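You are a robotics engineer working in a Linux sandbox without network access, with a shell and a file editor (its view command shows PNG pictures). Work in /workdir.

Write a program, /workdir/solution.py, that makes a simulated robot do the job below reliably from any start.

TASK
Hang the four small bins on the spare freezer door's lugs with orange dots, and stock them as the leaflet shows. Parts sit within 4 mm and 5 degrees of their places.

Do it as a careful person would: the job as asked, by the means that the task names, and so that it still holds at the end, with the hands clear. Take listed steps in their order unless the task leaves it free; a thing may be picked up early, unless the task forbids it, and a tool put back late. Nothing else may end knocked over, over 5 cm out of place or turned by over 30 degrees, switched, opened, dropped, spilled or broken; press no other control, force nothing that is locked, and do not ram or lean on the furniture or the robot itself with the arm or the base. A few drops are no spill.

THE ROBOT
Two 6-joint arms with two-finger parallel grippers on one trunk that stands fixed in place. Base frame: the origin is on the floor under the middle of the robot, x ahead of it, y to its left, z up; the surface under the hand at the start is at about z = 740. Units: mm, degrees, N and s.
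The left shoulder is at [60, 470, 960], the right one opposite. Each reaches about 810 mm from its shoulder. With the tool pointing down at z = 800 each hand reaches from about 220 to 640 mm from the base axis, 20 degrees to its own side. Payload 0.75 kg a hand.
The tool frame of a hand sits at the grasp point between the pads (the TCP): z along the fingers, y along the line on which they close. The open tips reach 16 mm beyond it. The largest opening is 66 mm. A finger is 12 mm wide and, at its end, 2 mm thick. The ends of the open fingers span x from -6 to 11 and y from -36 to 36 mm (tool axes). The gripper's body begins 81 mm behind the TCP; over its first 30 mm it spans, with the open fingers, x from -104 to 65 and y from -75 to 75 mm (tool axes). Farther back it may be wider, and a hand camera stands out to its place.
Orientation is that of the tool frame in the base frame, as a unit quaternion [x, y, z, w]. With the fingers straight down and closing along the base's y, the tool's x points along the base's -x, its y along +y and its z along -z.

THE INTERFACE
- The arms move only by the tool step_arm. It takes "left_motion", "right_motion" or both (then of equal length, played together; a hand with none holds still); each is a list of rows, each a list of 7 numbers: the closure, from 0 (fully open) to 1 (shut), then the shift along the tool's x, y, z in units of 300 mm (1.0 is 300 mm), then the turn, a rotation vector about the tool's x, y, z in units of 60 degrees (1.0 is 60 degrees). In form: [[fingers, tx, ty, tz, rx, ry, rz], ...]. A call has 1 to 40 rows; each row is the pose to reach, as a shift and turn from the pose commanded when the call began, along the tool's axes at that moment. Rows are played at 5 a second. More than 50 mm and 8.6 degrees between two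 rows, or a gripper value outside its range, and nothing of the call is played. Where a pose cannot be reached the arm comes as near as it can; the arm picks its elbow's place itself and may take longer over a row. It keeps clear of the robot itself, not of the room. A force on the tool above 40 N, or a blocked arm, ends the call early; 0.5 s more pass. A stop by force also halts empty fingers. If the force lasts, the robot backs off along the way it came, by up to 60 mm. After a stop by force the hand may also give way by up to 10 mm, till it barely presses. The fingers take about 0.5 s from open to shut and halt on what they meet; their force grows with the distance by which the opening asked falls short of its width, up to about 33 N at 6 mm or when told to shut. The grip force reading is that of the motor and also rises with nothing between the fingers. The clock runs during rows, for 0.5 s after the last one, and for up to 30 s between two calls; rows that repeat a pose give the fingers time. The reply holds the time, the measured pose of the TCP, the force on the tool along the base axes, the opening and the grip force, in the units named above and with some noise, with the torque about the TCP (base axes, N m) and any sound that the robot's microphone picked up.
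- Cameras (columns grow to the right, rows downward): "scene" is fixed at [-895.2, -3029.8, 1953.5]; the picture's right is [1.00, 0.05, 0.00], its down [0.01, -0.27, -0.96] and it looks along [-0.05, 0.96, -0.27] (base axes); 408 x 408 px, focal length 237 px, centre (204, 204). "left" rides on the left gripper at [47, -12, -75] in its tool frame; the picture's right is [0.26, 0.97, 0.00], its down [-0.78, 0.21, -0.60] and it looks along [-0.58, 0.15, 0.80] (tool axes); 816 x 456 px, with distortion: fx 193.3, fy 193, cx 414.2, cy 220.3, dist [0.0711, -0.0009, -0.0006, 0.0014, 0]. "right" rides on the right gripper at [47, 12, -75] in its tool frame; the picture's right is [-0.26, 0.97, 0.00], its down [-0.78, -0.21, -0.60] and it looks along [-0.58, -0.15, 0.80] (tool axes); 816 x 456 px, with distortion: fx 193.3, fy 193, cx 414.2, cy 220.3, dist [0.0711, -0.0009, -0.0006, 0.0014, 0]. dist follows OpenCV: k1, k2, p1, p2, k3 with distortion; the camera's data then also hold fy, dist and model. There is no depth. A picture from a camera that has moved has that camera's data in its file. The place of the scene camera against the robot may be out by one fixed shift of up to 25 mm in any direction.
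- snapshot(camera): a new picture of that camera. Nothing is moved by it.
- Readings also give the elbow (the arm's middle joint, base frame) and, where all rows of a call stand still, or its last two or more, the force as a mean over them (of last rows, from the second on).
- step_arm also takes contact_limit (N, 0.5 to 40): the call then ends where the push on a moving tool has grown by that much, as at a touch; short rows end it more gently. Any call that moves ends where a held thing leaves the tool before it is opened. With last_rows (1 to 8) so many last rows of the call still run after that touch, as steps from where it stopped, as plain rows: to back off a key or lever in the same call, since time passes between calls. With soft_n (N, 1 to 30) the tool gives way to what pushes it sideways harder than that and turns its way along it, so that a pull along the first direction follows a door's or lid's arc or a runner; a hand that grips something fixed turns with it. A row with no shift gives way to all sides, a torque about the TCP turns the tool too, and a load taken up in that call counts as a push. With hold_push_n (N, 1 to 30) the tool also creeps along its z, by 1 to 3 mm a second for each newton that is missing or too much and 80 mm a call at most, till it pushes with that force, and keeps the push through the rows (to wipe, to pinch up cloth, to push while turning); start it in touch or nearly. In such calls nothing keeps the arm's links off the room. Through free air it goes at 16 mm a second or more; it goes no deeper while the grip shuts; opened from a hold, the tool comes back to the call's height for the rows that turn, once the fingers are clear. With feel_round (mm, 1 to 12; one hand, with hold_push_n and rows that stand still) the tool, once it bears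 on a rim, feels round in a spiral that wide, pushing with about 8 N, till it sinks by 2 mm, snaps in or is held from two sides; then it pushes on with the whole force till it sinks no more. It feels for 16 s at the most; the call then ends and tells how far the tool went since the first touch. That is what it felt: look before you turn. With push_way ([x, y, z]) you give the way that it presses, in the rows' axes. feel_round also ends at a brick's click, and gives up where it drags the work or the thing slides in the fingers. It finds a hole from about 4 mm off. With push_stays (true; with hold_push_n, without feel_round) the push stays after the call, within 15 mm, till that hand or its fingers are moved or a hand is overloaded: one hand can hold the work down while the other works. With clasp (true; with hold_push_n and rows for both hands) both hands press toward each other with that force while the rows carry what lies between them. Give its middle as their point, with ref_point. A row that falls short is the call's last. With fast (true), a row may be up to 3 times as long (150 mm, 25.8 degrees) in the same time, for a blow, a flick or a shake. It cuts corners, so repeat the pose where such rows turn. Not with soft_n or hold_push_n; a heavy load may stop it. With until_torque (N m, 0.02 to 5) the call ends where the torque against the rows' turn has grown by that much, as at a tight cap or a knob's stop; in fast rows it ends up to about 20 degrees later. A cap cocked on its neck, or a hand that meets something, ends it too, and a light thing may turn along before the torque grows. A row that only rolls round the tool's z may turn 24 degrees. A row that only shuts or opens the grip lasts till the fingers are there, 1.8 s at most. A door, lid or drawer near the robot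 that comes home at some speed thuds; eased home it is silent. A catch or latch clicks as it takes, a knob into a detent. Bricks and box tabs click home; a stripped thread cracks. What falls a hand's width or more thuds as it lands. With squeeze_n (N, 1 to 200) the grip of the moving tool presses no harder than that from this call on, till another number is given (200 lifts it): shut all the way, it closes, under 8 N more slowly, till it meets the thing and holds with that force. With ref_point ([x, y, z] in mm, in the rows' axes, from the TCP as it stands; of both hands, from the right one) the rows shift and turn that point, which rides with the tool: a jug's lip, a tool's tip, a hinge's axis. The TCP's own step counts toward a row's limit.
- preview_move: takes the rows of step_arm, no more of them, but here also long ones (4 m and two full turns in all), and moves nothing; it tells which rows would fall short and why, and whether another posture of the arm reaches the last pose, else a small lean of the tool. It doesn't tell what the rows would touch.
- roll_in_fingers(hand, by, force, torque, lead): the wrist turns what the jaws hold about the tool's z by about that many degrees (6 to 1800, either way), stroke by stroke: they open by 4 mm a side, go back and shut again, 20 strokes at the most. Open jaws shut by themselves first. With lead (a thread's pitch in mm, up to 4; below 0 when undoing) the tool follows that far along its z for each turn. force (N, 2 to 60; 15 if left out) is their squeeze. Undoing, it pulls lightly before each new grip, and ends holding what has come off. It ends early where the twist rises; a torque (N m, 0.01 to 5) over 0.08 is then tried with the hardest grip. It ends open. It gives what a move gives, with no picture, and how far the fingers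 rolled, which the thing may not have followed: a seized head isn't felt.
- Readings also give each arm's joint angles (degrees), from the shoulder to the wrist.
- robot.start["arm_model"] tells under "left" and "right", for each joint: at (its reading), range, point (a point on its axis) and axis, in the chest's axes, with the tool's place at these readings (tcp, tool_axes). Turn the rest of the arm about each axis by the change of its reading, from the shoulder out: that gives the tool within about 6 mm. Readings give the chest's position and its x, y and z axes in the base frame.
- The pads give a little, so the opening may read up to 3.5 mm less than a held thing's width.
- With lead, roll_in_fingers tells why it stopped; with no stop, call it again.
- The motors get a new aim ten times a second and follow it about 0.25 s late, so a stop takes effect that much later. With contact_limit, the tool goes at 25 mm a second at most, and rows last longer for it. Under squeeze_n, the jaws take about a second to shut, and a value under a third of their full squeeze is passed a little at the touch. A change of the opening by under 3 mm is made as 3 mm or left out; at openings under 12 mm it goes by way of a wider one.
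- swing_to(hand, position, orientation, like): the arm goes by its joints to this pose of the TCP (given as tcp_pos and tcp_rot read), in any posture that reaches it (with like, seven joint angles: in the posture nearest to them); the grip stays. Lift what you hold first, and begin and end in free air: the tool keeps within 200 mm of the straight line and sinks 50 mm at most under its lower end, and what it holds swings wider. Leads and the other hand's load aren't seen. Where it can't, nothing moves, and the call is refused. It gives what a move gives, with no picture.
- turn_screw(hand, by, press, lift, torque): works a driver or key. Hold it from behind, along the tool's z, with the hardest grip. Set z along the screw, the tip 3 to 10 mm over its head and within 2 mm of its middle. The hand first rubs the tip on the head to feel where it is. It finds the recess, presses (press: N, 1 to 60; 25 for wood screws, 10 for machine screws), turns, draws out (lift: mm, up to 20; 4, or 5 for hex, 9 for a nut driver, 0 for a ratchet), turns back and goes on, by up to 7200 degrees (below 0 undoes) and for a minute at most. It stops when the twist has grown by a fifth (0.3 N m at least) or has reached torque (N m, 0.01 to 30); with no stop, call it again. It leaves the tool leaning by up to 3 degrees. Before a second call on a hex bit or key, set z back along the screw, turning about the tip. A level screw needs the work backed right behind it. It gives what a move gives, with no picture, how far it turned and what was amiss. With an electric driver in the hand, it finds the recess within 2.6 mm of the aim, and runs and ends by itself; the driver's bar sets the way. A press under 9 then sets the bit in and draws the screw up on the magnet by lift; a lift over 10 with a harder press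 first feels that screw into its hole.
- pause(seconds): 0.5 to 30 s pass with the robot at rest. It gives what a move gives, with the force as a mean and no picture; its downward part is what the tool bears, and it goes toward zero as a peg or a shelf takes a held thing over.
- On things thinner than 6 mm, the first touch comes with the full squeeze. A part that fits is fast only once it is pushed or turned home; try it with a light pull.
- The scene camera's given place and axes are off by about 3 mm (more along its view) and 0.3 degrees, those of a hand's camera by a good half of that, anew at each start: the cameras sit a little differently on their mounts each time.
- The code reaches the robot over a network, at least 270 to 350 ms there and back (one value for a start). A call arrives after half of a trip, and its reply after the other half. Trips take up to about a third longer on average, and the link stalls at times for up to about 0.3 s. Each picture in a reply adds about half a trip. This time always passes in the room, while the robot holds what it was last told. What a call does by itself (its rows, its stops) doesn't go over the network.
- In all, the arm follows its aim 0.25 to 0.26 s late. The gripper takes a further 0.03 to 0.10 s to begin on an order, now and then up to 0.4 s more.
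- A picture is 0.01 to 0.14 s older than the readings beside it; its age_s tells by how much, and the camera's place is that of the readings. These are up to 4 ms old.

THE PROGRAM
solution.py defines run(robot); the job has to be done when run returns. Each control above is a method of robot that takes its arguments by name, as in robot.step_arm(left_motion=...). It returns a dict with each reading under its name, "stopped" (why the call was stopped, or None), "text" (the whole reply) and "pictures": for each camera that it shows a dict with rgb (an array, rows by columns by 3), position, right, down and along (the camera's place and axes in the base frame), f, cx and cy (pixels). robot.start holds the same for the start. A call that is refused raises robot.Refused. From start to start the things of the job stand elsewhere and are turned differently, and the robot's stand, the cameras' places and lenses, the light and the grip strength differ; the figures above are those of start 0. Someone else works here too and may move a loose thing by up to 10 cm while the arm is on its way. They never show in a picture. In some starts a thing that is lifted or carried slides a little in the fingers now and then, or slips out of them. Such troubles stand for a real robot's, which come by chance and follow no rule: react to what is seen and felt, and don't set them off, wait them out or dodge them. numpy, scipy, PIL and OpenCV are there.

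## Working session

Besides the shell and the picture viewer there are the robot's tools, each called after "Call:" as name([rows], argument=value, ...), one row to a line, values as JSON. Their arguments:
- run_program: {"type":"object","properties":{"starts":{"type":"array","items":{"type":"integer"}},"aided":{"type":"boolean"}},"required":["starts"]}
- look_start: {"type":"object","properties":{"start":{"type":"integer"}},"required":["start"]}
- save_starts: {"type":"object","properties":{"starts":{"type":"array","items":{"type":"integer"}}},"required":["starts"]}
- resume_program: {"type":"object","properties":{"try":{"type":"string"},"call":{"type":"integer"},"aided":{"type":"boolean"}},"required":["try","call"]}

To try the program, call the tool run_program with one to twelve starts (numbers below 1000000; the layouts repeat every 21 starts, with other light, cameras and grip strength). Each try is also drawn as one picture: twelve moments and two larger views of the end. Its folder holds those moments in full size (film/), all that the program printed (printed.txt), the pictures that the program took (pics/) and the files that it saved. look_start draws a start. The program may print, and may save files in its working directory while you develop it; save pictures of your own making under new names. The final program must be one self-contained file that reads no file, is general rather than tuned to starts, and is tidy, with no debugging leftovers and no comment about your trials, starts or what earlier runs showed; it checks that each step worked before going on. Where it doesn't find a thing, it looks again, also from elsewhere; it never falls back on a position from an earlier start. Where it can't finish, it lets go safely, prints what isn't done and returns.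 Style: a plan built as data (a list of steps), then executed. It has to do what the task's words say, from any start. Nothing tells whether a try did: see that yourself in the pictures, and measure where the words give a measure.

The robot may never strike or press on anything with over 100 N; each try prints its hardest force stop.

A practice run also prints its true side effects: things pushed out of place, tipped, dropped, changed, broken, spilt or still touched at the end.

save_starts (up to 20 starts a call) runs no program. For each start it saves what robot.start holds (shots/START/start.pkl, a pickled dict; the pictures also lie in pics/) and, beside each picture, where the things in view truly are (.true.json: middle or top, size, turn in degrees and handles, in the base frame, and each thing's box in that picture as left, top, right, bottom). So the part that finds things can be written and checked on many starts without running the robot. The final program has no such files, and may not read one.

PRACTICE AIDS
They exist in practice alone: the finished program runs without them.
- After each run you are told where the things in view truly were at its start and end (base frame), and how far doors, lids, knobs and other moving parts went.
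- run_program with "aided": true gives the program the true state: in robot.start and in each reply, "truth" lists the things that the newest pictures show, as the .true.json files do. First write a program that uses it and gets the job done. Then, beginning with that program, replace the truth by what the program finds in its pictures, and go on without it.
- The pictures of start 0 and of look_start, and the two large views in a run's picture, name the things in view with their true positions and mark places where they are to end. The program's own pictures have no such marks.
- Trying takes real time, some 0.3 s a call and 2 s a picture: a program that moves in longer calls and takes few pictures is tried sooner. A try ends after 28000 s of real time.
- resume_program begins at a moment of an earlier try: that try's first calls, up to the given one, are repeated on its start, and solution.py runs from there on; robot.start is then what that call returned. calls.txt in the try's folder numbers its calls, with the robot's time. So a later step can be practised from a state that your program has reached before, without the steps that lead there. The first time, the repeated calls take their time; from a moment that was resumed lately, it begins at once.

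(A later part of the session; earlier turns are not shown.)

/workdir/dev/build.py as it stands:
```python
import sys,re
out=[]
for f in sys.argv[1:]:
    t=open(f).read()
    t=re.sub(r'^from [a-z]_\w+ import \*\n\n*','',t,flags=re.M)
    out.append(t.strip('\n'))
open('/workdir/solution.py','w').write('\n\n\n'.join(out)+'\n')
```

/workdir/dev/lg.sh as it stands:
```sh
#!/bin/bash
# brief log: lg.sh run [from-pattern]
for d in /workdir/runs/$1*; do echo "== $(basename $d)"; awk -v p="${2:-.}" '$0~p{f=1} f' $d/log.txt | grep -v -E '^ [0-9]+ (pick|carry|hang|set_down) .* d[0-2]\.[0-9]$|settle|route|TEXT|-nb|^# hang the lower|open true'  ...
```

Call:
run_program(starts=[21,22,23,24,25,26,27,28,29,30,31,38], aided=true)

```text
start 21: the program ran to its end; ended at 1676 s after 703 calls; force stops 0; side effects: none; picture: runs/047_start21/film.png
truly, at the start (base frame, mm): small door bin middle [397.0, 451.0, 774.0], turned -90.0 degrees; small door bin middle [397.0, 239.0, 774.0], turned -90.0 degrees; small door bin middle [503.0, 451.0, 774.0], turned -90.0 degrees; small door bin middle [503.0, 239.0, 774.0], turned -90.0 degrees; peach nectar can middle [399.0, 35.0, 793.0], turned -110.0 degrees; peach nectar can middle [399.0, -49.0, 793.0], turned -85.0 degrees; peach nectar can middle [410.0, -142.0, 793.0], turned 116.0 degrees; lemon ice carton middle [399.0, -233.0, 790.0], turned -87.0 degrees; lemon ice carton middle [475.0, -233.0, 790.0], turned 76.0 degrees; freeze pop box middle [499.0, -35.0, 793.0], turned -88.0 degrees; blue t-shirt middle [490.0, -495.0, 779.0], its own corners (two of the hem, then the upper outer ends) [[409.0, -490.0, 746.0], [485.0, -472.0, 745.0], [506.0, -593.0, 745.0], [429.0, -422.0, 747.0]],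 the middle of its top edge [582.0, -548.0, 746.0], 17% lying open; white tub middle [481.0, -505.0, 777.0], turned -90.0 degrees
truly, at the end (base frame, mm): small door bin middle [628.0, 8.0, 1047.0], turned -90.0 degrees; small door bin middle [628.0, 8.0, 867.0], turned -90.0 degrees; small door bin middle [629.0, 222.0, 1002.0], turned -90.0 degrees; small door bin middle [628.0, 222.0, 822.0], turned -90.0 degrees; peach nectar can middle [628.0, 279.0, 845.0], turned -76.0 degrees; peach nectar can middle [630.0, 221.0, 845.0], turned -46.0 degrees; peach nectar can middle [628.0, 164.0, 845.0], turned 143.0 degrees; lemon ice carton middle [629.0, -35.0, 887.0], turned 90.0 degrees; lemon ice carton middle [627.0, 51.0, 887.0], turned 90.0 degrees; freeze pop box middle [630.0, 221.0, 1025.0], turned -88.0 degrees; blue t-shirt middle [490.0, -495.0, 779.0], its own corners (two of the hem, then the upper outer ends) [[409.0, -490.0, 746.0], [485.0, -472.0, 745.0], [506.0, -593.0, 745.0], [429.0, -422.0, 747.0]], the middle of its top edge [582.0, -548.0, 746.0], 17% lying open; white tub middle [481.0, -505.0, 777.0], turned -90.0 degrees; bin tray middle [451.0, 345.0, 747.0], turned -90.0 degrees

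start 22: the program ran to its end; ended at 1473 s after 608 calls; force stops 0; side effects: none; picture: runs/047_start22/film.png
truly, at the start (base frame, mm): small door bin middle [397.0, 451.0, 774.0], turned -90.0 degrees; small door bin middle [397.0, 239.0, 774.0], turned -90.0 degrees; small door bin middle [503.0, 451.0, 774.0], turned -90.0 degrees; small door bin middle [503.0, 239.0, 774.0], turned -90.0 degrees; peach nectar can middle [399.0, 35.0, 793.0], turned -110.0 degrees; peach nectar can middle [399.0, -49.0, 793.0], turned -85.0 degrees; peach nectar can middle [399.0, -133.0, 793.0], turned -60.0 degrees; lemon ice carton middle [399.0, -233.0, 790.0], turned -87.0 degrees; lemon ice carton middle [484.0, -243.0, 790.0], turned 25.0 degrees; freeze pop box middle [499.0, -35.0, 793.0], turned -88.0 degrees; blue t-shirt middle [490.0, -495.0, 779.0], its own corners (two of the hem, then the upper outer ends) [[409.0, -490.0, 746.0], [485.0, -472.0, 745.0], [506.0, -593.0, 745.0], [429.0, -422.0, 747.0]], the middle of its top edge [582.0, -548.0, 746.0], 17% lying open; white tub middle [481.0, -505.0, 777.0], turned -90.0 degrees
truly, at the end (base frame, mm): small door bin middle [628.0, 9.0, 1047.0], turned -90.0 degrees; small door bin middle [627.0, 7.0, 867.0], turned -90.0 degrees; small door bin middle [627.0, 221.0, 1002.0], turned -90.0 degrees; small door bin middle [627.0, 222.0, 822.0], turned -90.0 degrees; peach nectar can middle [627.0, 278.0, 845.0], turned -83.0 degrees; peach nectar can middle [627.0, 223.0, 845.0], turned -42.0 degrees; peach nectar can middle [628.0, 165.0, 845.0], turned -35.0 degrees; lemon ice carton middle [636.0, -31.0, 887.0], turned -91.0 degrees; lemon ice carton middle [627.0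, 52.0, 887.0], turned 91.0 degrees; freeze pop box middle [626.0, 221.0, 1025.0], turned -90.0 degrees; blue t-shirt middle [490.0, -495.0, 779.0], its own corners (two of the hem, then the upper outer ends) [[409.0, -490.0, 746.0], [485.0, -472.0, 745.0], [506.0, -593.0, 745.0], [429.0, -422.0, 747.0]], the middle of its top edge [582.0, -548.0, 746.0], 17% lying open; white tub middle [481.0, -505.0, 777.0], turned -90.0 degrees; bin tray middle [451.0, 345.0, 747.0], turned -90.0 degrees
truly, parts that move: white pizza box left side turns from 90 (shut) to 0 (open) degrees: 0 at the start, 0 to 0 on the way, 0 at the end

start 23: the program ran to its end; ended at 2090 s after 838 calls; force stops 0; side effects: none; picture: runs/047_start23/film.png
truly, at the start (base frame, mm): small door bin middle [397.0, 451.0, 774.0], turned -90.0 degrees; small door bin middle [397.0, 239.0, 774.0], turned -90.0 degrees; small door bin middle [503.0, 451.0, 774.0], turned -90.0 degrees; small door bin middle [503.0, 239.0, 774.0], turned -90.0 degrees; peach nectar can middle [399.0, 35.0, 793.0], turned -110.0 degrees; peach nectar can middle [399.0, -49.0, 793.0], turned -85.0 degrees; lemon ice carton middle [399.0, -233.0, 790.0], turned -87.0 degrees; lemon ice carton middle [488.0, -234.0, 790.0], turned 29.0 degrees; freeze pop box middle [499.0, -35.0, 793.0], turned -88.0 degrees; blue t-shirt middle [490.0, -495.0, 779.0], its own corners (two of the hem, then the upper outer ends) [[409.0, -490.0, 746.0], [485.0, -472.0, 745.0], [506.0, -593.0, 745.0], [429.0, -422.0, 747.0]], the middle of its top edge [582.0, -548.0, 746.0], 17% lying open; white tub middle [481.0, -505.0, 777.0], turned -90.0 degrees
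truly, at the end (base frame, mm): small door bin middle [628.0, 8.0, 1047.0], turned -90.0 degrees; small door bin middle [628.0, 8.0, 867.0], turned -90.0 degrees; small door bin middle [629.0, 223.0, 1002.0], turned -90.0 degrees; small door bin middle [629.0, 224.0, 822.0], turned -90.0 degrees; peach nectar can middle [628.0, 280.0, 845.0], turned -68.0 degrees; peach nectar can middle [630.0, 224.0, 845.0], turned -39.0 degrees; peach nectar can middle [628.0, 167.0, 845.0], turned -119.0 degrees; lemon ice carton middle [628.0, -33.0, 887.0], turned -90.0 degrees; lemon ice carton middle [627.0, 52.0, 887.0], turned 89.0 degrees; freeze pop box middle [629.0, 222.0, 1025.0], turned -90.0 degrees; blue t-shirt middle [490.0, -495.0, 779.0], its own corners (two of the hem, then the upper outer ends) [[409.0, -490.0, 746.0], [485.0, -472.0, 745.0], [506.0, -593.0, 745.0], [429.0, -422.0, 747.0]], the middle of its top edge [582.0, -548.0, 746.0], 17% lying open; white tub middle [481.0, -505.0, 777.0], turned -90.0 degrees; bin tray middle [451.0, 345.0, 747.0], turned -90.0 degrees
truly, parts that move: white pizza box lid turns from 90 (shut) to 0 (open) degrees: 0 at the start, 0 to 0 on the way, 0 at the end

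start 24: the program ran to its end; ended at 2037 s after 810 calls; force stops 0; side effects: none; picture: runs/047_start24/film.png
truly, at the start (base frame, mm): small door bin middle [397.0, 451.0, 774.0], turned -90.0 degrees; small door bin middle [397.0, 239.0, 774.0], turned -90.0 degrees; small door bin middle [503.0, 451.0, 774.0], turned -90.0 degrees; small door bin middle [503.0, 239.0, 774.0], turned -90.0 degrees; peach nectar can middle [416.0, 29.0, 793.0], turned 111.0 degrees; peach nectar can middle [391.0, -63.0, 793.0], turned -84.0 degrees; peach nectar can middle [376.0, -161.0, 793.0], turned -92.0 degrees; lemon ice carton middle [395.0, -247.0, 790.0], turned -86.0 degrees; lemon ice carton middle [488.0, -201.0, 790.0], turned 5.0 degrees; freeze pop box middle [491.0, -46.0, 793.0], turned -87.0 degrees; blue t-shirt middle [490.0, -495.0, 779.0], its own corners (two of the hem, then the upper outer ends) [[409.0, -490.0, 746.0], [485.0, -472.0, 745.0], [506.0, -593.0, 745.0], [429.0, -422.0, 747.0]], the middle of its top edge [582.0, -548.0, 746.0], 17% lying open; white tub middle [481.0, -505.0, 777.0], turned -90.0 degrees; spare freezer door middle [685.0, 116.0, 981.0], turned -90.0 degrees
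truly, at the end (base frame, mm): small door bin middle [397.0, 451.0, 774.0], turned -90.0 degrees; small door bin middle [628.0, 221.0, 1002.0], turned -90.0 degrees; peach nectar can middle [628.0, 225.0, 845.0], turned 135.0 degrees; lemon ice carton middle [624.0, -32.0, 887.0], turned -89.0 degrees; freeze pop box middle [491.0, -46.0, 793.0], turned -87.0 degrees; blue t-shirt middle [490.0, -495.0, 779.0], its own corners (two of the hem, then the upper outer ends) [[409.0, -490.0, 746.0], [485.0, -472.0, 745.0], [506.0, -593.0, 745.0], [429.0, -422.0, 747.0]], the middle of its top edge [582.0, -548.0, 746.0], 17% lying open; white tub middle [481.0, -505.0, 777.0], turned -90.0 degrees; bin tray middle [451.0, 345.0, 747.0], turned -90.0 degrees
truly, parts that move: white pizza box left side turns from 90 (shut) to 0 (open) degrees: 0 at the start, 0 to 0 on the way, 0 at the end

start 25: the program ran to its end; ended at 1746 s after 733 calls; force stops 0; side effects: none; picture: runs/047_start25/film.png
truly, at the start (base frame, mm): small door bin middle [397.0, 451.0, 774.0], turned -90.0 degrees; small door bin middle [397.0, 239.0, 774.0], turned -90.0 degrees; small door bin middle [503.0, 451.0, 774.0], turned -90.0 degrees; small door bin middle [503.0, 239.0, 774.0], turned -90.0 degrees; peach nectar can middle [399.0, 35.0, 793.0], turned -110.0 degrees; peach nectar can middle [399.0, -49.0, 793.0], turned -85.0 degrees; peach nectar can middle [426.0, -127.0, 793.0], turned 5.0 degrees; lemon ice carton middle [399.0, -233.0, 790.0], turned -87.0 degrees; lemon ice carton middle [611.0, -202.0, 786.0], turned -120.0 degrees; freeze pop box middle [499.0, -35.0, 793.0], turned -88.0 degrees; blue t-shirt middle [490.0, -495.0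, 779.0], its own corners (two of the hem, then the upper outer ends) [[409.0, -490.0, 746.0], [485.0, -472.0, 745.0], [506.0, -593.0, 745.0], [429.0, -422.0, 747.0]], the middle of its top edge [582.0, -548.0, 746.0], 17% lying open; white tub middle [481.0, -505.0, 777.0], turned -90.0 degrees
truly, at the end (base frame, mm): small door bin middle [628.0, 10.0, 1047.0], turned -90.0 degrees; small door bin middle [628.0, 8.0, 867.0], turned -90.0 degrees; small door bin middle [629.0, 224.0, 1002.0], turned -90.0 degrees; small door bin middle [629.0, 222.0, 822.0], turned -90.0 degrees; peach nectar can middle [629.0, 279.0, 845.0], turned -71.0 degrees; peach nectar can middle [630.0, 222.0, 845.0], turned -46.0 degrees; peach nectar can middle [629.0, 166.0, 845.0], turned 22.0 degrees; lemon ice carton middle [629.0, -30.0, 887.0], turned -91.0 degrees; lemon ice carton middle [626.0, 51.0, 887.0], turned -89.0 degrees; freeze pop box middle [627.0, 223.0, 1025.0], turned -90.0 degrees; blue t-shirt middle [490.0, -495.0, 779.0], its own corners (two of the hem, then the upper outer ends) [[409.0, -490.0, 746.0], [485.0, -472.0, 745.0], [506.0, -593.0, 745.0], [429.0, -422.0, 747.0]], the middle of its top edge [582.0, -548.0, 746.0], 17% lying open; white tub middle [481.0, -505.0, 777.0], turned -90.0 degrees; bin tray middle [451.0, 345.0, 747.0], turned -90.0 degrees
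truly, parts that move: white pizza box left side turns from 90 (shut) to 0 (open) degrees: 0 at the start, 0 to 0 on the way, 0 at the end

start 26: the program ran to its end; ended at 1537 s after 630 calls; force stops 0; side effects: none; picture: runs/047_start26/film.png
truly, at the start (base frame, mm): small door bin middle [397.0, 451.0, 774.0], turned -90.0 degrees; small door bin middle [397.0, 239.0, 774.0], turned -90.0 degrees; small door bin middle [503.0, 451.0, 774.0], turned -90.0 degrees; small door bin middle [503.0, 239.0, 774.0], turned -90.0 degrees; peach nectar can middle [399.0, 35.0, 793.0], turned -110.0 degrees; peach nectar can middle [399.0, -49.0, 793.0], turned -85.0 degrees; peach nectar can middle [380.0, -145.0, 793.0], turned 156.0 degrees; lemon ice carton middle [399.0, -233.0, 790.0], turned -87.0 degrees; lemon ice carton middle [508.0, -202.0, 790.0], turned -98.0 degrees; freeze pop box middle [499.0, -35.0, 793.0], turned -88.0 degrees; blue t-shirt middle [490.0, -495.0, 779.0], its own corners (two of the hem, then the upper outer ends) [[409.0, -490.0, 746.0], [485.0, -472.0, 745.0], [506.0, -593.0, 745.0], [429.0, -422.0, 747.0]], the middle of its top edge [582.0, -548.0, 746.0], 17% lying open; white tub middle [481.0, -505.0, 777.0], turned -90.0 degrees
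truly, at the end (base frame, mm): small door bin middle [628.0, 9.0, 1047.0], turned -90.0 degrees; small door bin middle [627.0, 7.0, 867.0], turned -90.0 degrees; small door bin middle [627.0, 221.0, 1002.0], turned -90.0 degrees; small door bin middle [627.0, 222.0, 822.0], turned -90.0 degrees; peach nectar can middle [627.0, 280.0, 845.0], turned -71.0 degrees; peach nectar can middle [626.0, 224.0, 845.0], turned -41.0 degrees; peach nectar can middle [627.0, 165.0, 845.0], turned 176.0 degrees; lemon ice carton middle [627.0, -36.0, 887.0], turned 90.0 degrees; lemon ice carton middle [628.0, 50.0, 887.0], turned -89.0 degrees; freeze pop box middle [629.0, 221.0, 1025.0], turned -89.0 degrees; blue t-shirt middle [490.0, -495.0, 779.0], its own corners (two of the hem, then the upper outer ends) [[409.0, -490.0, 746.0], [485.0, -472.0, 745.0], [506.0, -593.0, 745.0], [429.0, -422.0, 747.0]], the middle of its top edge [582.0, -548.0, 746.0], 17% lying open; white tub middle [481.0, -505.0, 777.0], turned -90.0 degrees; bin tray middle [451.0, 345.0, 747.0], turned -90.0 degrees

start 27: the program ran to its end; ended at 1403 s after 579 calls; force stops 0; side effects: none; picture: runs/047_start27/film.png
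truly, at the start (base frame, mm): small door bin middle [397.0, 451.0, 774.0], turned -90.0 degrees; small door bin middle [397.0, 239.0, 774.0], turned -90.0 degrees; small door bin middle [503.0, 451.0, 774.0], turned -90.0 degrees; small door bin middle [503.0, 239.0, 774.0], turned -90.0 degrees; peach nectar can middle [395.0, 23.0, 793.0], turned -109.0 degrees; peach nectar can middle [396.0, -61.0, 793.0], turned -84.0 degrees; peach nectar can middle [622.0, -231.0, 789.0], turned 156.0 degrees; lemon ice carton middle [398.0, -245.0, 790.0], turned -86.0 degrees; lemon ice carton middle [501.0, -229.0, 790.0], turned -177.0 degrees; freeze pop box middle [496.0, -45.0, 793.0], turned -87.0 degrees; blue t-shirt middle [490.0, -495.0, 779.0], its own corners (two of the hem, then the upper outer ends) [[409.0, -490.0, 746.0], [485.0, -472.0, 745.0], [506.0, -593.0, 745.0], [429.0, -422.0, 747.0]], the middle of its top edge [582.0, -548.0, 746.0], 17% lying open; white tub middle [481.0, -505.0, 777.0], turned -90.0 degrees
truly, at the end (base frame, mm): small door bin middle [627.0, 7.0, 1047.0], turned -90.0 degrees; small door bin middle [627.0, 7.0, 867.0], turned -90.0 degrees; small door bin middle [627.0, 221.0, 1002.0], turned -90.0 degrees; small door bin middle [627.0, 222.0, 822.0], turned -90.0 degrees; peach nectar can middle [629.0, 278.0, 845.0], turned -75.0 degrees; peach nectar can middle [629.0, 223.0, 845.0], turned -33.0 degrees; peach nectar can middle [629.0, 165.0, 845.0], turned 170.0 degrees; lemon ice carton middle [627.0, -35.0, 887.0], turned 90.0 degrees; lemon ice carton middle [626.0, 51.0, 887.0], turned -89.0 degrees; freeze pop box middle [627.0, 222.0, 1025.0], turned -90.0 degrees; blue t-shirt middle [490.0, -495.0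, 779.0], its own corners (two of the hem, then the upper outer ends) [[409.0, -490.0, 746.0], [485.0, -472.0, 745.0], [506.0, -593.0, 745.0], [429.0, -422.0, 747.0]], the middle of its top edge [582.0, -548.0, 746.0], 17% lying open; white tub middle [481.0, -505.0, 777.0], turned -90.0 degrees; bin tray middle [451.0, 345.0, 747.0], turned -90.0 degrees
truly, parts that move: white pizza box left side turns from 90 (shut) to 0 (open) degrees: 0 at the start, 0 to 0 on the way, 0 at the end

start 28: the program ran to its end; ended at 1478 s after 613 calls; force stops 0; side effects: none; picture: runs/047_start28/film.png
truly, at the start (base frame, mm): small door bin middle [390.0, 439.0, 774.0], turned -89.0 degrees; small door bin middle [393.0, 227.0, 774.0], turned -89.0 degrees; small door bin middle [496.0, 441.0, 774.0], turned -89.0 degrees; small door bin middle [499.0, 229.0, 774.0], turned -89.0 degrees; peach nectar can middle [399.0, 35.0, 793.0], turned -110.0 degrees; peach nectar can middle [399.0, -49.0, 793.0], turned -85.0 degrees; peach nectar can middle [601.0, -211.0, 789.0], turned -89.0 degrees; lemon ice carton middle [398.0, -218.0, 790.0], turned 160.0 degrees; lemon ice carton middle [488.0, -199.0, 790.0], turned 98.0 degrees; freeze pop box middle [499.0, -35.0, 793.0], turned -88.0 degrees; blue t-shirt middle [490.0, -495.0, 779.0], its own corners (two of the hem, then the upper outer ends) [[409.0, -490.0, 746.0], [485.0, -472.0, 745.0], [506.0, -593.0, 745.0], [429.0, -422.0, 747.0]], the middle of its top edge [582.0, -548.0, 746.0], 17% lying open; white tub middle [481.0, -505.0, 777.0], turned -90.0 degrees; spare freezer door middle [685.0, 116.0, 981.0], turned -90.0 degrees
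truly, at the end (base frame, mm): small door bin middle [627.0, 221.0, 1002.0], turned -90.0 degrees; small door bin middle [627.0, 221.0, 822.0], turned -90.0 degrees; small door bin middle [627.0, 9.0, 1047.0], turned -90.0 degrees; small door bin middle [627.0, 8.0, 867.0], turned -90.0 degrees; peach nectar can middle [627.0, 277.0, 845.0], turned -82.0 degrees; peach nectar can middle [629.0, 222.0, 845.0], turned -42.0 degrees; peach nectar can middle [627.0, 165.0, 845.0], turned -98.0 degrees; lemon ice carton middle [628.0, 50.0, 887.0], turned 90.0 degrees; lemon ice carton middle [628.0, -32.0, 887.0], turned -91.0 degrees; freeze pop box middle [626.0, 223.0, 1025.0], turned -90.0 degrees; blue t-shirt middle [490.0, -495.0, 779.0], its own corners (two of the hem, then the upper outer ends) [[409.0, -490.0, 746.0], [485.0, -472.0, 745.0], [506.0, -593.0, 745.0], [429.0, -422.0, 747.0]], the middle of its top edge [582.0, -548.0, 746.0], 17% lying open; white tub middle [481.0, -505.0, 777.0], turned -90.0 degrees; bin tray middle [446.0, 334.0, 747.0], turned -89.0 degrees
truly, parts that move: white pizza box left side turns from 90 (shut) to 0 (open) degrees: 0 at the start, 0 to 0 on the way, 0 at the end

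start 29: the program ran to its end; ended at 1657 s after 674 calls; force stops 0; side effects: none; picture: runs/047_start29/film.png
truly, at the start (base frame, mm): small door bin middle [387.0, 423.0, 774.0], turned -89.0 degrees; small door bin middle [392.0, 211.0, 774.0], turned -89.0 degrees; small door bin middle [493.0, 426.0, 774.0], turned -89.0 degrees; small door bin middle [498.0, 214.0, 774.0], turned -89.0 degrees; peach nectar can middle [399.0, 35.0, 793.0], turned -110.0 degrees; peach nectar can middle [399.0, -49.0, 793.0], turned -85.0 degrees; peach nectar can middle [399.0, -133.0, 793.0], turned -60.0 degrees; lemon ice carton middle [399.0, -233.0, 790.0], turned -87.0 degrees; lemon ice carton middle [499.0, -209.0, 790.0], turned -92.0 degrees; freeze pop box middle [499.0, -35.0, 793.0], turned -88.0 degrees; blue t-shirt middle [490.0, -495.0, 779.0], its own corners (two of the hem, then the upper outer ends) [[409.0, -490.0, 746.0], [485.0, -472.0, 745.0], [506.0, -593.0, 745.0], [429.0, -422.0, 747.0]], the middle of its top edge [582.0, -548.0, 746.0], 17% lying open; white tub middle [481.0, -505.0, 777.0], turned -90.0 degrees
truly, at the end (base frame, mm): small door bin middle [627.0, 223.0, 1002.0], turned -90.0 degrees; small door bin middle [627.0, 7.0, 867.0], turned -90.0 degrees; small door bin middle [627.0, 8.0, 1047.0], turned -90.0 degrees; small door bin middle [627.0, 221.0, 822.0], turned -90.0 degrees; peach nectar can middle [626.0, 278.0, 845.0], turned -82.0 degrees; peach nectar can middle [627.0, 222.0, 845.0], turned -41.0 degrees; peach nectar can middle [626.0, 166.0, 845.0], turned -31.0 degrees; lemon ice carton middle [628.0, -32.0, 887.0], turned -90.0 degrees; lemon ice carton middle [627.0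, 52.0, 887.0], turned -89.0 degrees; freeze pop box middle [629.0, 223.0, 1025.0], turned -91.0 degrees; blue t-shirt middle [490.0, -495.0, 779.0], its own corners (two of the hem, then the upper outer ends) [[409.0, -490.0, 746.0], [485.0, -472.0, 745.0], [506.0, -593.0, 745.0], [429.0, -422.0, 747.0]], the middle of its top edge [582.0, -548.0, 746.0], 17% lying open; white tub middle [481.0, -505.0, 777.0], turned -90.0 degrees; bin tray middle [444.0, 318.0, 747.0], turned -89.0 degrees

start 30: the program ran to its end; ended at 1649 s after 696 calls; force stops 0; side effects: none; picture: runs/047_start30/film.png
truly, at the start (base frame, mm): small door bin middle [397.0, 451.0, 774.0], turned -90.0 degrees; small door bin middle [397.0, 239.0, 774.0], turned -90.0 degrees; small door bin middle [503.0, 451.0, 774.0], turned -90.0 degrees; small door bin middle [503.0, 239.0, 774.0], turned -90.0 degrees; peach nectar can middle [397.0, 40.0, 793.0], turned -112.0 degrees; peach nectar can middle [394.0, -44.0, 793.0], turned -87.0 degrees; peach nectar can middle [406.0, -126.0, 793.0], turned -159.0 degrees; lemon ice carton middle [388.0, -228.0, 790.0], turned -89.0 degrees; lemon ice carton middle [488.0, -207.0, 790.0], turned -94.0 degrees; freeze pop box middle [495.0, -33.0, 793.0], turned -90.0 degrees; blue t-shirt middle [490.0, -495.0, 779.0], its own corners (two of the hem, then the upper outer ends) [[409.0, -490.0, 746.0], [485.0, -472.0, 745.0], [506.0, -593.0, 745.0], [429.0, -422.0, 747.0]], the middle of its top edge [582.0, -548.0, 746.0], 17% lying open; white tub middle [481.0, -505.0, 777.0], turned -90.0 degrees
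truly, at the end (base frame, mm): small door bin middle [628.0, 8.0, 1047.0], turned -90.0 degrees; small door bin middle [628.0, 8.0, 867.0], turned -90.0 degrees; small door bin middle [628.0, 222.0, 1002.0], turned -90.0 degrees; small door bin middle [628.0, 224.0, 822.0], turned -90.0 degrees; peach nectar can middle [627.0, 280.0, 845.0], turned -76.0 degrees; peach nectar can middle [628.0, 224.0, 845.0], turned -33.0 degrees; peach nectar can middle [625.0, 167.0, 845.0], turned -136.0 degrees; lemon ice carton middle [629.0, -33.0, 887.0], turned -91.0 degrees; lemon ice carton middle [627.0, 52.0, 887.0], turned -90.0 degrees; freeze pop box middle [627.0, 223.0, 1025.0], turned -90.0 degrees; blue t-shirt middle [490.0, -495.0, 779.0], its own corners (two of the hem, then the upper outer ends) [[409.0, -490.0, 746.0], [485.0, -472.0, 745.0], [506.0, -593.0, 745.0], [429.0, -422.0, 747.0]], the middle of its top edge [582.0, -548.0, 746.0], 17% lying open; white tub middle [481.0, -505.0, 777.0], turned -90.0 degrees; bin tray middle [451.0, 345.0, 747.0], turned -90.0 degrees

start 31: the program ran to its end; ended at 1678 s after 674 calls; force stops 0; side effects: none; picture: runs/047_start31/film.png
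truly, at the start (base frame, mm): small door bin middle [397.0, 501.0, 774.0], turned -90.0 degrees; small door bin middle [397.0, 289.0, 774.0], turned -90.0 degrees; small door bin middle [503.0, 501.0, 774.0], turned -90.0 degrees; small door bin middle [503.0, 289.0, 774.0], turned -90.0 degrees; peach nectar can middle [399.0, 85.0, 793.0], turned -110.0 degrees; peach nectar can middle [399.0, 1.0, 793.0], turned -85.0 degrees; peach nectar can middle [522.0, -121.0, 793.0], turned 84.0 degrees; lemon ice carton middle [399.0, -183.0, 790.0], turned -87.0 degrees; lemon ice carton middle [393.0, -264.0, 786.0], turned -4.0 degrees; freeze pop box middle [499.0, 15.0, 793.0], turned -88.0 degrees; blue t-shirt middle [490.0, -445.0, 779.0], its own corners (two of the hem, then the upper outer ends) [[409.0, -440.0, 746.0], [485.0, -422.0, 745.0], [506.0, -543.0, 745.0], [429.0, -372.0, 747.0]], the middle of its top edge [582.0, -498.0, 746.0], 17% lying open; white tub middle [481.0, -455.0, 777.0], turned -90.0 degrees
truly, at the end (base frame, mm): small door bin middle [628.0, 57.0, 1047.0], turned -90.0 degrees; small door bin middle [627.0, 57.0, 867.0], turned -90.0 degrees; small door bin middle [627.0, 272.0, 1002.0], turned -90.0 degrees; small door bin middle [627.0, 272.0, 822.0], turned -90.0 degrees; peach nectar can middle [628.0, 272.0, 845.0], turned -94.0 degrees; peach nectar can middle [626.0, 330.0, 845.0], turned -40.0 degrees; peach nectar can middle [628.0, 215.0, 845.0], turned 123.0 degrees; lemon ice carton middle [627.0, 99.0, 887.0], turned -89.0 degrees; lemon ice carton middle [627.0, 17.0, 887.0], turned 90.0 degrees; freeze pop box middle [629.0, 271.0, 1025.0], turned -90.0 degrees; blue t-shirt middle [490.0, -445.0, 779.0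], its own corners (two of the hem, then the upper outer ends) [[409.0, -440.0, 746.0], [485.0, -422.0, 745.0], [506.0, -543.0, 745.0], [429.0, -372.0, 747.0]], the middle of its top edge [582.0, -498.0, 746.0], 17% lying open; white tub middle [481.0, -455.0, 777.0], turned -90.0 degrees; bin tray middle [451.0, 395.0, 747.0], turned -90.0 degrees

start 38: the program ran to its end; ended at 1777 s after 737 calls; force stops 0; side effects: none; picture: runs/047_start38/film.png
truly, at the start (base frame, mm): small door bin middle [397.0, 451.0, 774.0], turned -90.0 degrees; small door bin middle [397.0, 239.0, 774.0], turned -90.0 degrees; small door bin middle [503.0, 451.0, 774.0], turned -90.0 degrees; small door bin middle [503.0, 239.0, 774.0], turned -90.0 degrees; peach nectar can middle [399.0, 35.0, 793.0], turned -110.0 degrees; peach nectar can middle [399.0, -49.0, 793.0], turned -85.0 degrees; peach nectar can middle [399.0, -133.0, 793.0], turned -60.0 degrees; lemon ice carton middle [427.0, -227.0, 790.0], turned -60.0 degrees; lemon ice carton middle [462.0, -307.0, 786.0], turned 180.0 degrees; freeze pop box middle [499.0, -35.0, 793.0], turned -88.0 degrees; blue t-shirt middle [490.0, -495.0, 779.0], its own corners (two of the hem, then the upper outer ends) [[409.0, -490.0, 746.0], [485.0, -472.0, 745.0], [506.0, -593.0, 745.0], [429.0, -422.0, 747.0]], the middle of its top edge [582.0, -548.0, 746.0], 17% lying open; white tub middle [481.0, -505.0, 777.0], turned -90.0 degrees
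truly, at the end (base frame, mm): small door bin middle [627.0, 8.0, 1047.0], turned -90.0 degrees; small door bin middle [627.0, 7.0, 867.0], turned -90.0 degrees; small door bin middle [627.0, 221.0, 1002.0], turned -90.0 degrees; small door bin middle [627.0, 221.0, 822.0], turned -90.0 degrees; peach nectar can middle [626.0, 277.0, 845.0], turned -86.0 degrees; peach nectar can middle [627.0, 221.0, 845.0], turned -42.0 degrees; peach nectar can middle [628.0, 166.0, 845.0], turned -30.0 degrees; lemon ice carton middle [627.0, 51.0, 887.0], turned -90.0 degrees; lemon ice carton middle [626.0, -32.0, 887.0], turned -91.0 degrees; freeze pop box middle [626.0, 223.0, 1025.0], turned -90.0 degrees; blue t-shirt middle [490.0, -495.0, 779.0], its own corners (two of the hem, then the upper outer ends) [[409.0, -490.0, 746.0], [485.0, -472.0, 745.0], [506.0, -593.0, 745.0], [429.0, -422.0, 747.0]], the middle of its top edge [582.0, -548.0, 746.0], 17% lying open; white tub middle [481.0, -505.0, 777.0], turned -90.0 degrees; bin tray middle [451.0, 345.0, 747.0], turned -90.0 degrees
```

```bash
cd /workdir; for d in runs/047_start*; do echo "$d: $(grep -hE '^To |Giving|Not done' $d/log.txt | sed 's/To stand the//; s/ in the [a-z]* [a-z]* bin//; s/the left arm was stopped: stopped in row//' | cut -c1-75 | uniq -c | tr -s ' ' | tr '\n' '|')"; done; N=70 W=140 dev/lg.sh 047_start24 'left carton'; N=20 W=140 dev/lg.sh 047_start22 'right carton'
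```

```text
runs/047_start21:  1 To hang the lower left bin: 9 (left hand): the held thing left the tool; t| 1 right can: 6 (left hand): the held thing left the tool; the commanded pos| 1 right carton: the carton sits badly in the fingers.|
runs/047_start22:  4 right carton: no fingertip reaches the carton.| 1 To hang the upper left bin: the bin is not where it should be.| 4 right carton: no fingertip reaches the carton.| 1 Not done: stand the right carton.|
runs/047_start23:  1 right can: the can is not where it should be.| 1 right can: the can does not go down.| 1 left carton: the carton sits badly in the fingers.| 1 To hang the upper right bin: 12 (left hand): the held thing left the tool;| 1 box: the box does not go down.|
runs/047_start24:  1 right carton: the carton does not go down.| 4 right carton: the carton is not where it should be.| 1 right carton: the carton is not on the door.| 4 right carton: no loose carton is in sight.| 1 Giving up: could not stand the right carton.| 1 Not done: stand the right carton; hang the upper right bin; stand the box i|
runs/047_start25:  3 right carton: no fingertip reaches the carton.|
runs/047_start26:  1 To hang the lower right bin: the bin is not where it should be.|
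runs/047_start27: 
runs/047_start28:  1 right carton: the right arm was stopped: stopped in row 10 (right hand): t| 1 right carton: the right arm was stopped: stopped in row 6 (right hand): th| 1 box: 8 (left hand): the held thing left the tool; the commanded pose is n|
runs/047_start29:  1 To hang the upper left bin: the bin is not where it should be.| 1 To hang the upper right bin: the bin is not where it should be.|
runs/047_start30:  2 right carton: no fingertip reaches the carton.|
runs/047_start31:  1 To hang the lower right bin: the bin has moved.|
runs/047_start38:  1 left carton: 7 (left hand): the held thing left the tool; the commanded p| 1 right carton: the left arm cannot go straight to its goal.| 1 box: 7 (left hand): the held thing left the tool; the commanded pose is n|
== 047_start24
# stand the left carton in the lower right bin t493 call213
 move right v10.8 from[ 488. -201.] hd-85 tcp[-0. -2. 80.] z[ 0. 0. -1.] x[-0. -1. -0.]
 233 check true[409. -45. 790.] yaw0 tilt0/0 err[-0.4 0.2 0.4] dy-0.1 tilt0.0 e0.90 n58 op63.7 d2.8
 move left v-2.9 from[409. -45.] hd-0 tcp[-4. -9. 96.] z[ 0.2 -0.3 -0.9] x[ 0.1 1. -0.3]
 down true[613. 52. 891.] yaw0 tilt15/9 err[ 0.6 -0.1 0.3] dy-0.0 tilt15.3 j3 27
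 WATCH 300 carton [622. 52. 887.] 89.0 2 9
 302 check true[622. 52. 887.] yaw-1 tilt2/1 err[ 0.2 0.3 -0.4] dy0.6 tilt1.8 e0.63 n140 op63.8 d7.4
 shove left v2.9 cost2.1 z [ 0.6 0. -0.8] x [0.8 0. 0.6] stroke [ 5.9 -0. 0. ]
 shove right v0.9 cost3.7 z [ 0.7 0.4 -0.6] x [0.5 0.3 0.8] stroke [ 5.9 -0. 0. ]
 306 reach_for true[622. 52. 887.] yaw-1 tilt2/1 err[ 0.5 0.5 -0.2] dy0.4 tilt2.1 e0.55 n149 op66.0 d0.4
 312 shove true[624. 52. 887.] yaw0 tilt2/1 err[ 0.8 0.2 -0.3] dy-0.4 tilt2.0 e0.63 n78 op0.0 d2.2
 314 shove true[625. 52. 887.] yaw0 tilt2/1 err[ 0.6 -0. -0.4] dy-0.1 tilt2.0 e0.59 n76 op0.0 d0.9
 316 shove true[626. 52. 887.] yaw0 tilt2/1 err[ 1. 0.1 -0.3] dy0.1 tilt1.9 e0.66 n78 op0.0 d1.3
 320 check true[626. 52. 887.] yaw0 tilt2/1 err[ 1.4 -0.1 -0.2] dy0.0 tilt3.0 e0.84 n149 op66.0 d1.0
# stand the right carton in the lower right bin t732 call320
 move right v11.3 from[ 395. -246.] hd4 tcp[-0. -2. 80.] z[ 0. 0. -1.] x[-0. -1. -0.]
 333 carry true[ 406. -143. 813.] yaw0 tilt2/4 err[-1.4 0.1 0.7] dy0.0 tilt2.8 e0.78 n45 op39.6 d6.6
 343 check true[ 407. -142. 790.] yaw0 tilt0/0 err[-0.3 0.5 0.4] dy0.1 tilt0.0 e0.86 n58 op63.7 d0.8
 move left v-1.0 from[ 407. -142.] hd0 tcp[-4. 14. 96.] z[ 0.2 -0.7 -0.7] x[ 0.2 0.7 -0.7]
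To stand the right carton in the lower right bin: the carton does not go down.
 420 clear_hands true[ 563. -32. 1003.] yaw-1 tilt26/10 err[ 0.8 -0.5 0.7] dy0.9 tilt25.9 e0.89 n49 op41.7 d2.5
 431 check true[407. -21. 790.] yaw-21 tilt0/0 err[ 1.1 -0.6 -0.1] dy1.3 tilt0.0 e0.60 n94 op63.7 d2.1
 find 7 views 10 things 5s
 move left v-2.8 from[407. -21.] hd-21 tcp[-4. 9. 96.] z[ 0.2 -0.7 -0.7] x[ 0.2 0.7 -0.7]
 down true[614. -32. 892.] yaw-1 tilt15/9 err[ 0. -1.4 0.4] dy1.0 tilt15.2 j3 27
 WATCH 491 carton [624. -32. 887.] -89.0 2 11
 493 check true[624. -32. 887.] yaw1 tilt2/1 err[ 5. -2.4 0. ] dy-1.0 tilt0.0 FAILED op64.4 
To stand the right carton in the lower right bin: the carton is not where it should be.
 496 inspect true[624. -32. 887.] yaw1 tilt2/1 err[-0.5 0.6 -0.3] dy0.1 tilt2.1 e0.51 n120 op0.0 d6.3
 shove left v1.1 cost3.5 z [ 0.7 -0.4 -0.6] x [ 0.6 -0.3 0.8] stroke [4.9 0.1 0. ]
 shove right v2.3 cost2.4 z [ 0.6 0.1 -0.8] x [0.8 0.1 0.6] stroke [4.9 0.1 0. ]
 501 reach_for true[624. -32. 887.] yaw1 tilt2/1 err[-5.4 1.8 9.8] dy-0.7 tilt4.0 e0.54 n139 op65.5 d11.3
 511 shove true[624. -32. 887.] yaw1 tilt2/1 err[-5.4 1.8 9.8] dy-0.7 tilt4.0 FAILED op0.0 
 516 inspect true[624. -32. 887.] yaw1 tilt2/1 err[-3.1 0.5 3.7] dy0.6 tilt5.8 e0.58 n233 op0.0 d6.6
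 shove left v5.1 cost3.5 z [ 0.7 -0.4 -0.6] x [ 0.6 -0.3 0.8] stroke [7.1 0.2 0. ]
 shove right v6.2 cost2.4 z [ 0.6 0.1 -0.8] x [0.8 0.1 0.6] stroke [7.1 0.2 0. ]
 520 reach_for true[624. -32. 887.] yaw1 tilt2/1 err[-5.8 1.9 10.2] dy-0.8 tilt4.4 e0.47 n148 op66.0 d7.1
 525 shove true[624. -32. 887.] yaw1 tilt2/1 err[-5.8 1.9 10.2] dy-0.8 tilt4.4 FAILED op0.0 
 530 inspect true[624. -32. 887.] yaw1 tilt2/1 err[-3.5 0.9 4.1] dy-0.8 tilt6.1 e0.55 n229 op0.0 d6.6
 shove left v5.4 cost3.5 z [ 0.7 -0.4 -0.6] x [ 0.6 -0.3 0.8] stroke [7.6 0. 0. ]
 shove right v6.5 cost2.4 z [ 0.6 0.1 -0.8] x [0.8 0.1 0.6] stroke [7.6 0. 0. ]
 534 reach_for true[624. -32. 887.] yaw1 tilt2/1 err[-5. 1.5 10.4] dy-1.3 tilt5.5 e0.47 n144 op66.0 d6.5
 541 shove true[624. -32. 887.] yaw1 tilt2/1 err[-4.6 2. 7.7] dy-1.5 tilt5.0 e0.45 n58 op0.0 d2.7
 543 shove true[624. -32. 887.] yaw1 tilt2/1 err[-4.6 2. 7.7] dy-1.5 tilt5.0 FAILED op0.0 
# hang the upper left bin t1277 call544
 find 7 views 10 things 6s
 move left v7.8 from[503. 451.] hd0 tcp[-14. -87. 57.] z[ 0.3 0. -0.9] x[0.9 0. 0.3]
 580 check true[468. 239. 774.] yaw19 tilt0/0 err[ 0.3 -0.6 0.5] dy0.1 tilt0.0 e0.81 n114 op18.3 d1.2
 move left v-3.8 from[468. 238.] hd19 tcp[-18. 87. 61.] z[ 0.6 0. -0.8] x[0.8 0. 0.6]
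 606 check true[ 628. 221. 1002.] yaw0 tilt0/0 err[ 0.4 -0.5 -1.7] dy0.4 tilt0.2 e0.65 n124 op15.2 d2.8
# stand the right carton in the lower right bin t1440 call606
 609 inspect true[624. -32. 887.] yaw1 tilt2/1 err[-4.6 2. 7.7] dy-1.5 tilt5.0 FAILED op0.0 
 614 inspect true[624. -32. 887.] yaw1 tilt2/1 err[-4.6 2. 7.7] dy-1.5 tilt5.0 FAILED op0.0 
To stand the right carton in the lower right bin: the carton is not on the door.
 find 7 views 9 things 5s
 find 14 views 9 things 6s
 find 21 views 9 things 6s
To stand the right carton in the lower right bin: no loose carton is in sight.
 find 7 views 9 things 6s
 find 14 views 9 things 9s
 find 21 views 9 things 7s
 find 14 views 9 things 10s
 find 21 views 9 things 8s
 find 7 views 9 things 7s
Giving up: could not stand the right carton in the lower right bin.
Not done: stand the right carton in the lower right bin; hang the upper right bin; stand the box in the upper left bin.
end t 2036.6 door [626. 102. 740.] [[0, 4], [1, 5]] [np.float64(1.2), np.float64(0.6), np.float64(1.6), np.float64(1.7), np.float64(0.9), np
== 047_start22
# stand the right carton in the lower right bin t759 call324
 move right v11.1 from[ 399. -233.] hd3 tcp[-0. -2. 80.] z[ 0. 0. -1.] x[-0. -1. -0.]
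 344 check true[ 417. -109. 790.] yaw-1 tilt0/0 err[-0.6 0.5 -0.1] dy0.4 tilt0.0 e0.86 n58 op63.5 d2.1
 move left v-5.6 from[ 416. -108.] hd-1 tcp[-4. 14. 96.] z[ 0.2 -0.7 -0.7] x[ 0.2 0.7 -0.7]
 356 pick true[ 418. -109. 815.] yaw-1 tilt5/3 err[ 0.4 0. -0.9] dy1.7 tilt4.9 e0.84 n44 op41.8 d5.1
 down true[616. -32. 891.] yaw-1 tilt22/10 err[ 0.1 -1. 0.5] dy0.3 tilt21.8 j3 22
 WATCH 387 carton [636. -31. 887.] -91.0 2 20
 389 check true[636. -31. 887.] yaw-1 tilt2/2 err[-0. -0.1 0. ] dy-0.1 tilt2.1 e0.86 n101 op63.8 d3.0
To stand the right carton in the lower right bin: no fingertip reaches the carton.
# hang the upper left bin t913 call389
 find 7 views 10 things 4s
 move left v8.2 from[503. 451.] hd0 tcp[-14. -87. 57.] z[ 0.3 0. -0.9] x[0.9 0. 0.3]
 WATCH 410 bin [505. 394. 774.] -89.0 0 57
 410 pick true[505. 394. 774.] yaw1 tilt0/0 err[-1.8 56.5 1.1] dy-1.0 tilt0.0 FAILED op24.1 
To hang the upper left bin: the bin is not where it should be.
 move left v-7.9 from[505. 394.] hd1 tcp[-17. -87. 61.] z[ 0.7 0. -0.7] x[0.7 0. 0.7]
 457 check true[ 628. 222. 1002.] yaw0 tilt1/1 err[ 0.2 -0.5 0.1] dy-0.1 tilt0.8 e0.79 n130 op12.2 d2.1
# hang the upper right bin t1103 call457
 move left v7.2 from[397. 450.] hd-0 tcp[-13. -87. 57.] z[ 0.3 0. -1. ] x[1. 0. 0.3]
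 501 check true[440. 240. 774.] yaw17 tilt0/0 err[ 0.8 -0.8 -0.5] dy0.5 tilt0.0 e0.83 n112 op18.3 d2.6
```

```bash
cd /workdir; ls; wc -l src/*.py; ls runs | tail -15; cat dev/mk.sh
```

```text
dev
pics
runs
shots
solution.py
src
src_v10
src_v11
src_v6
src_v7
src_v8
src_v9
start0
  124 src/a_geo.py
  105 src/b_solid.py
  132 src/c_shape.py
  144 src/d_view.py
  132 src/e_cal.py
  121 src/f_fit.py
  310 src/g_arm.py
  132 src/h_grasp.py
  608 src/i_job.py
 1808 total
046_start19
046_start2
046_start6
047_start21
047_start22
047_start23
047_start24
047_start25
047_start26
047_start27
047_start28
047_start29
047_start30
047_start31
047_start38
#!/bin/bash
cd /workdir/src; python3 ../dev/build.py $(ls [a-y]_*.py) $(for f in "$@"; do echo ../dev/$f; done); python3 -c "import ast;ast.parse(open('/workdir/solution.py').read())"
```

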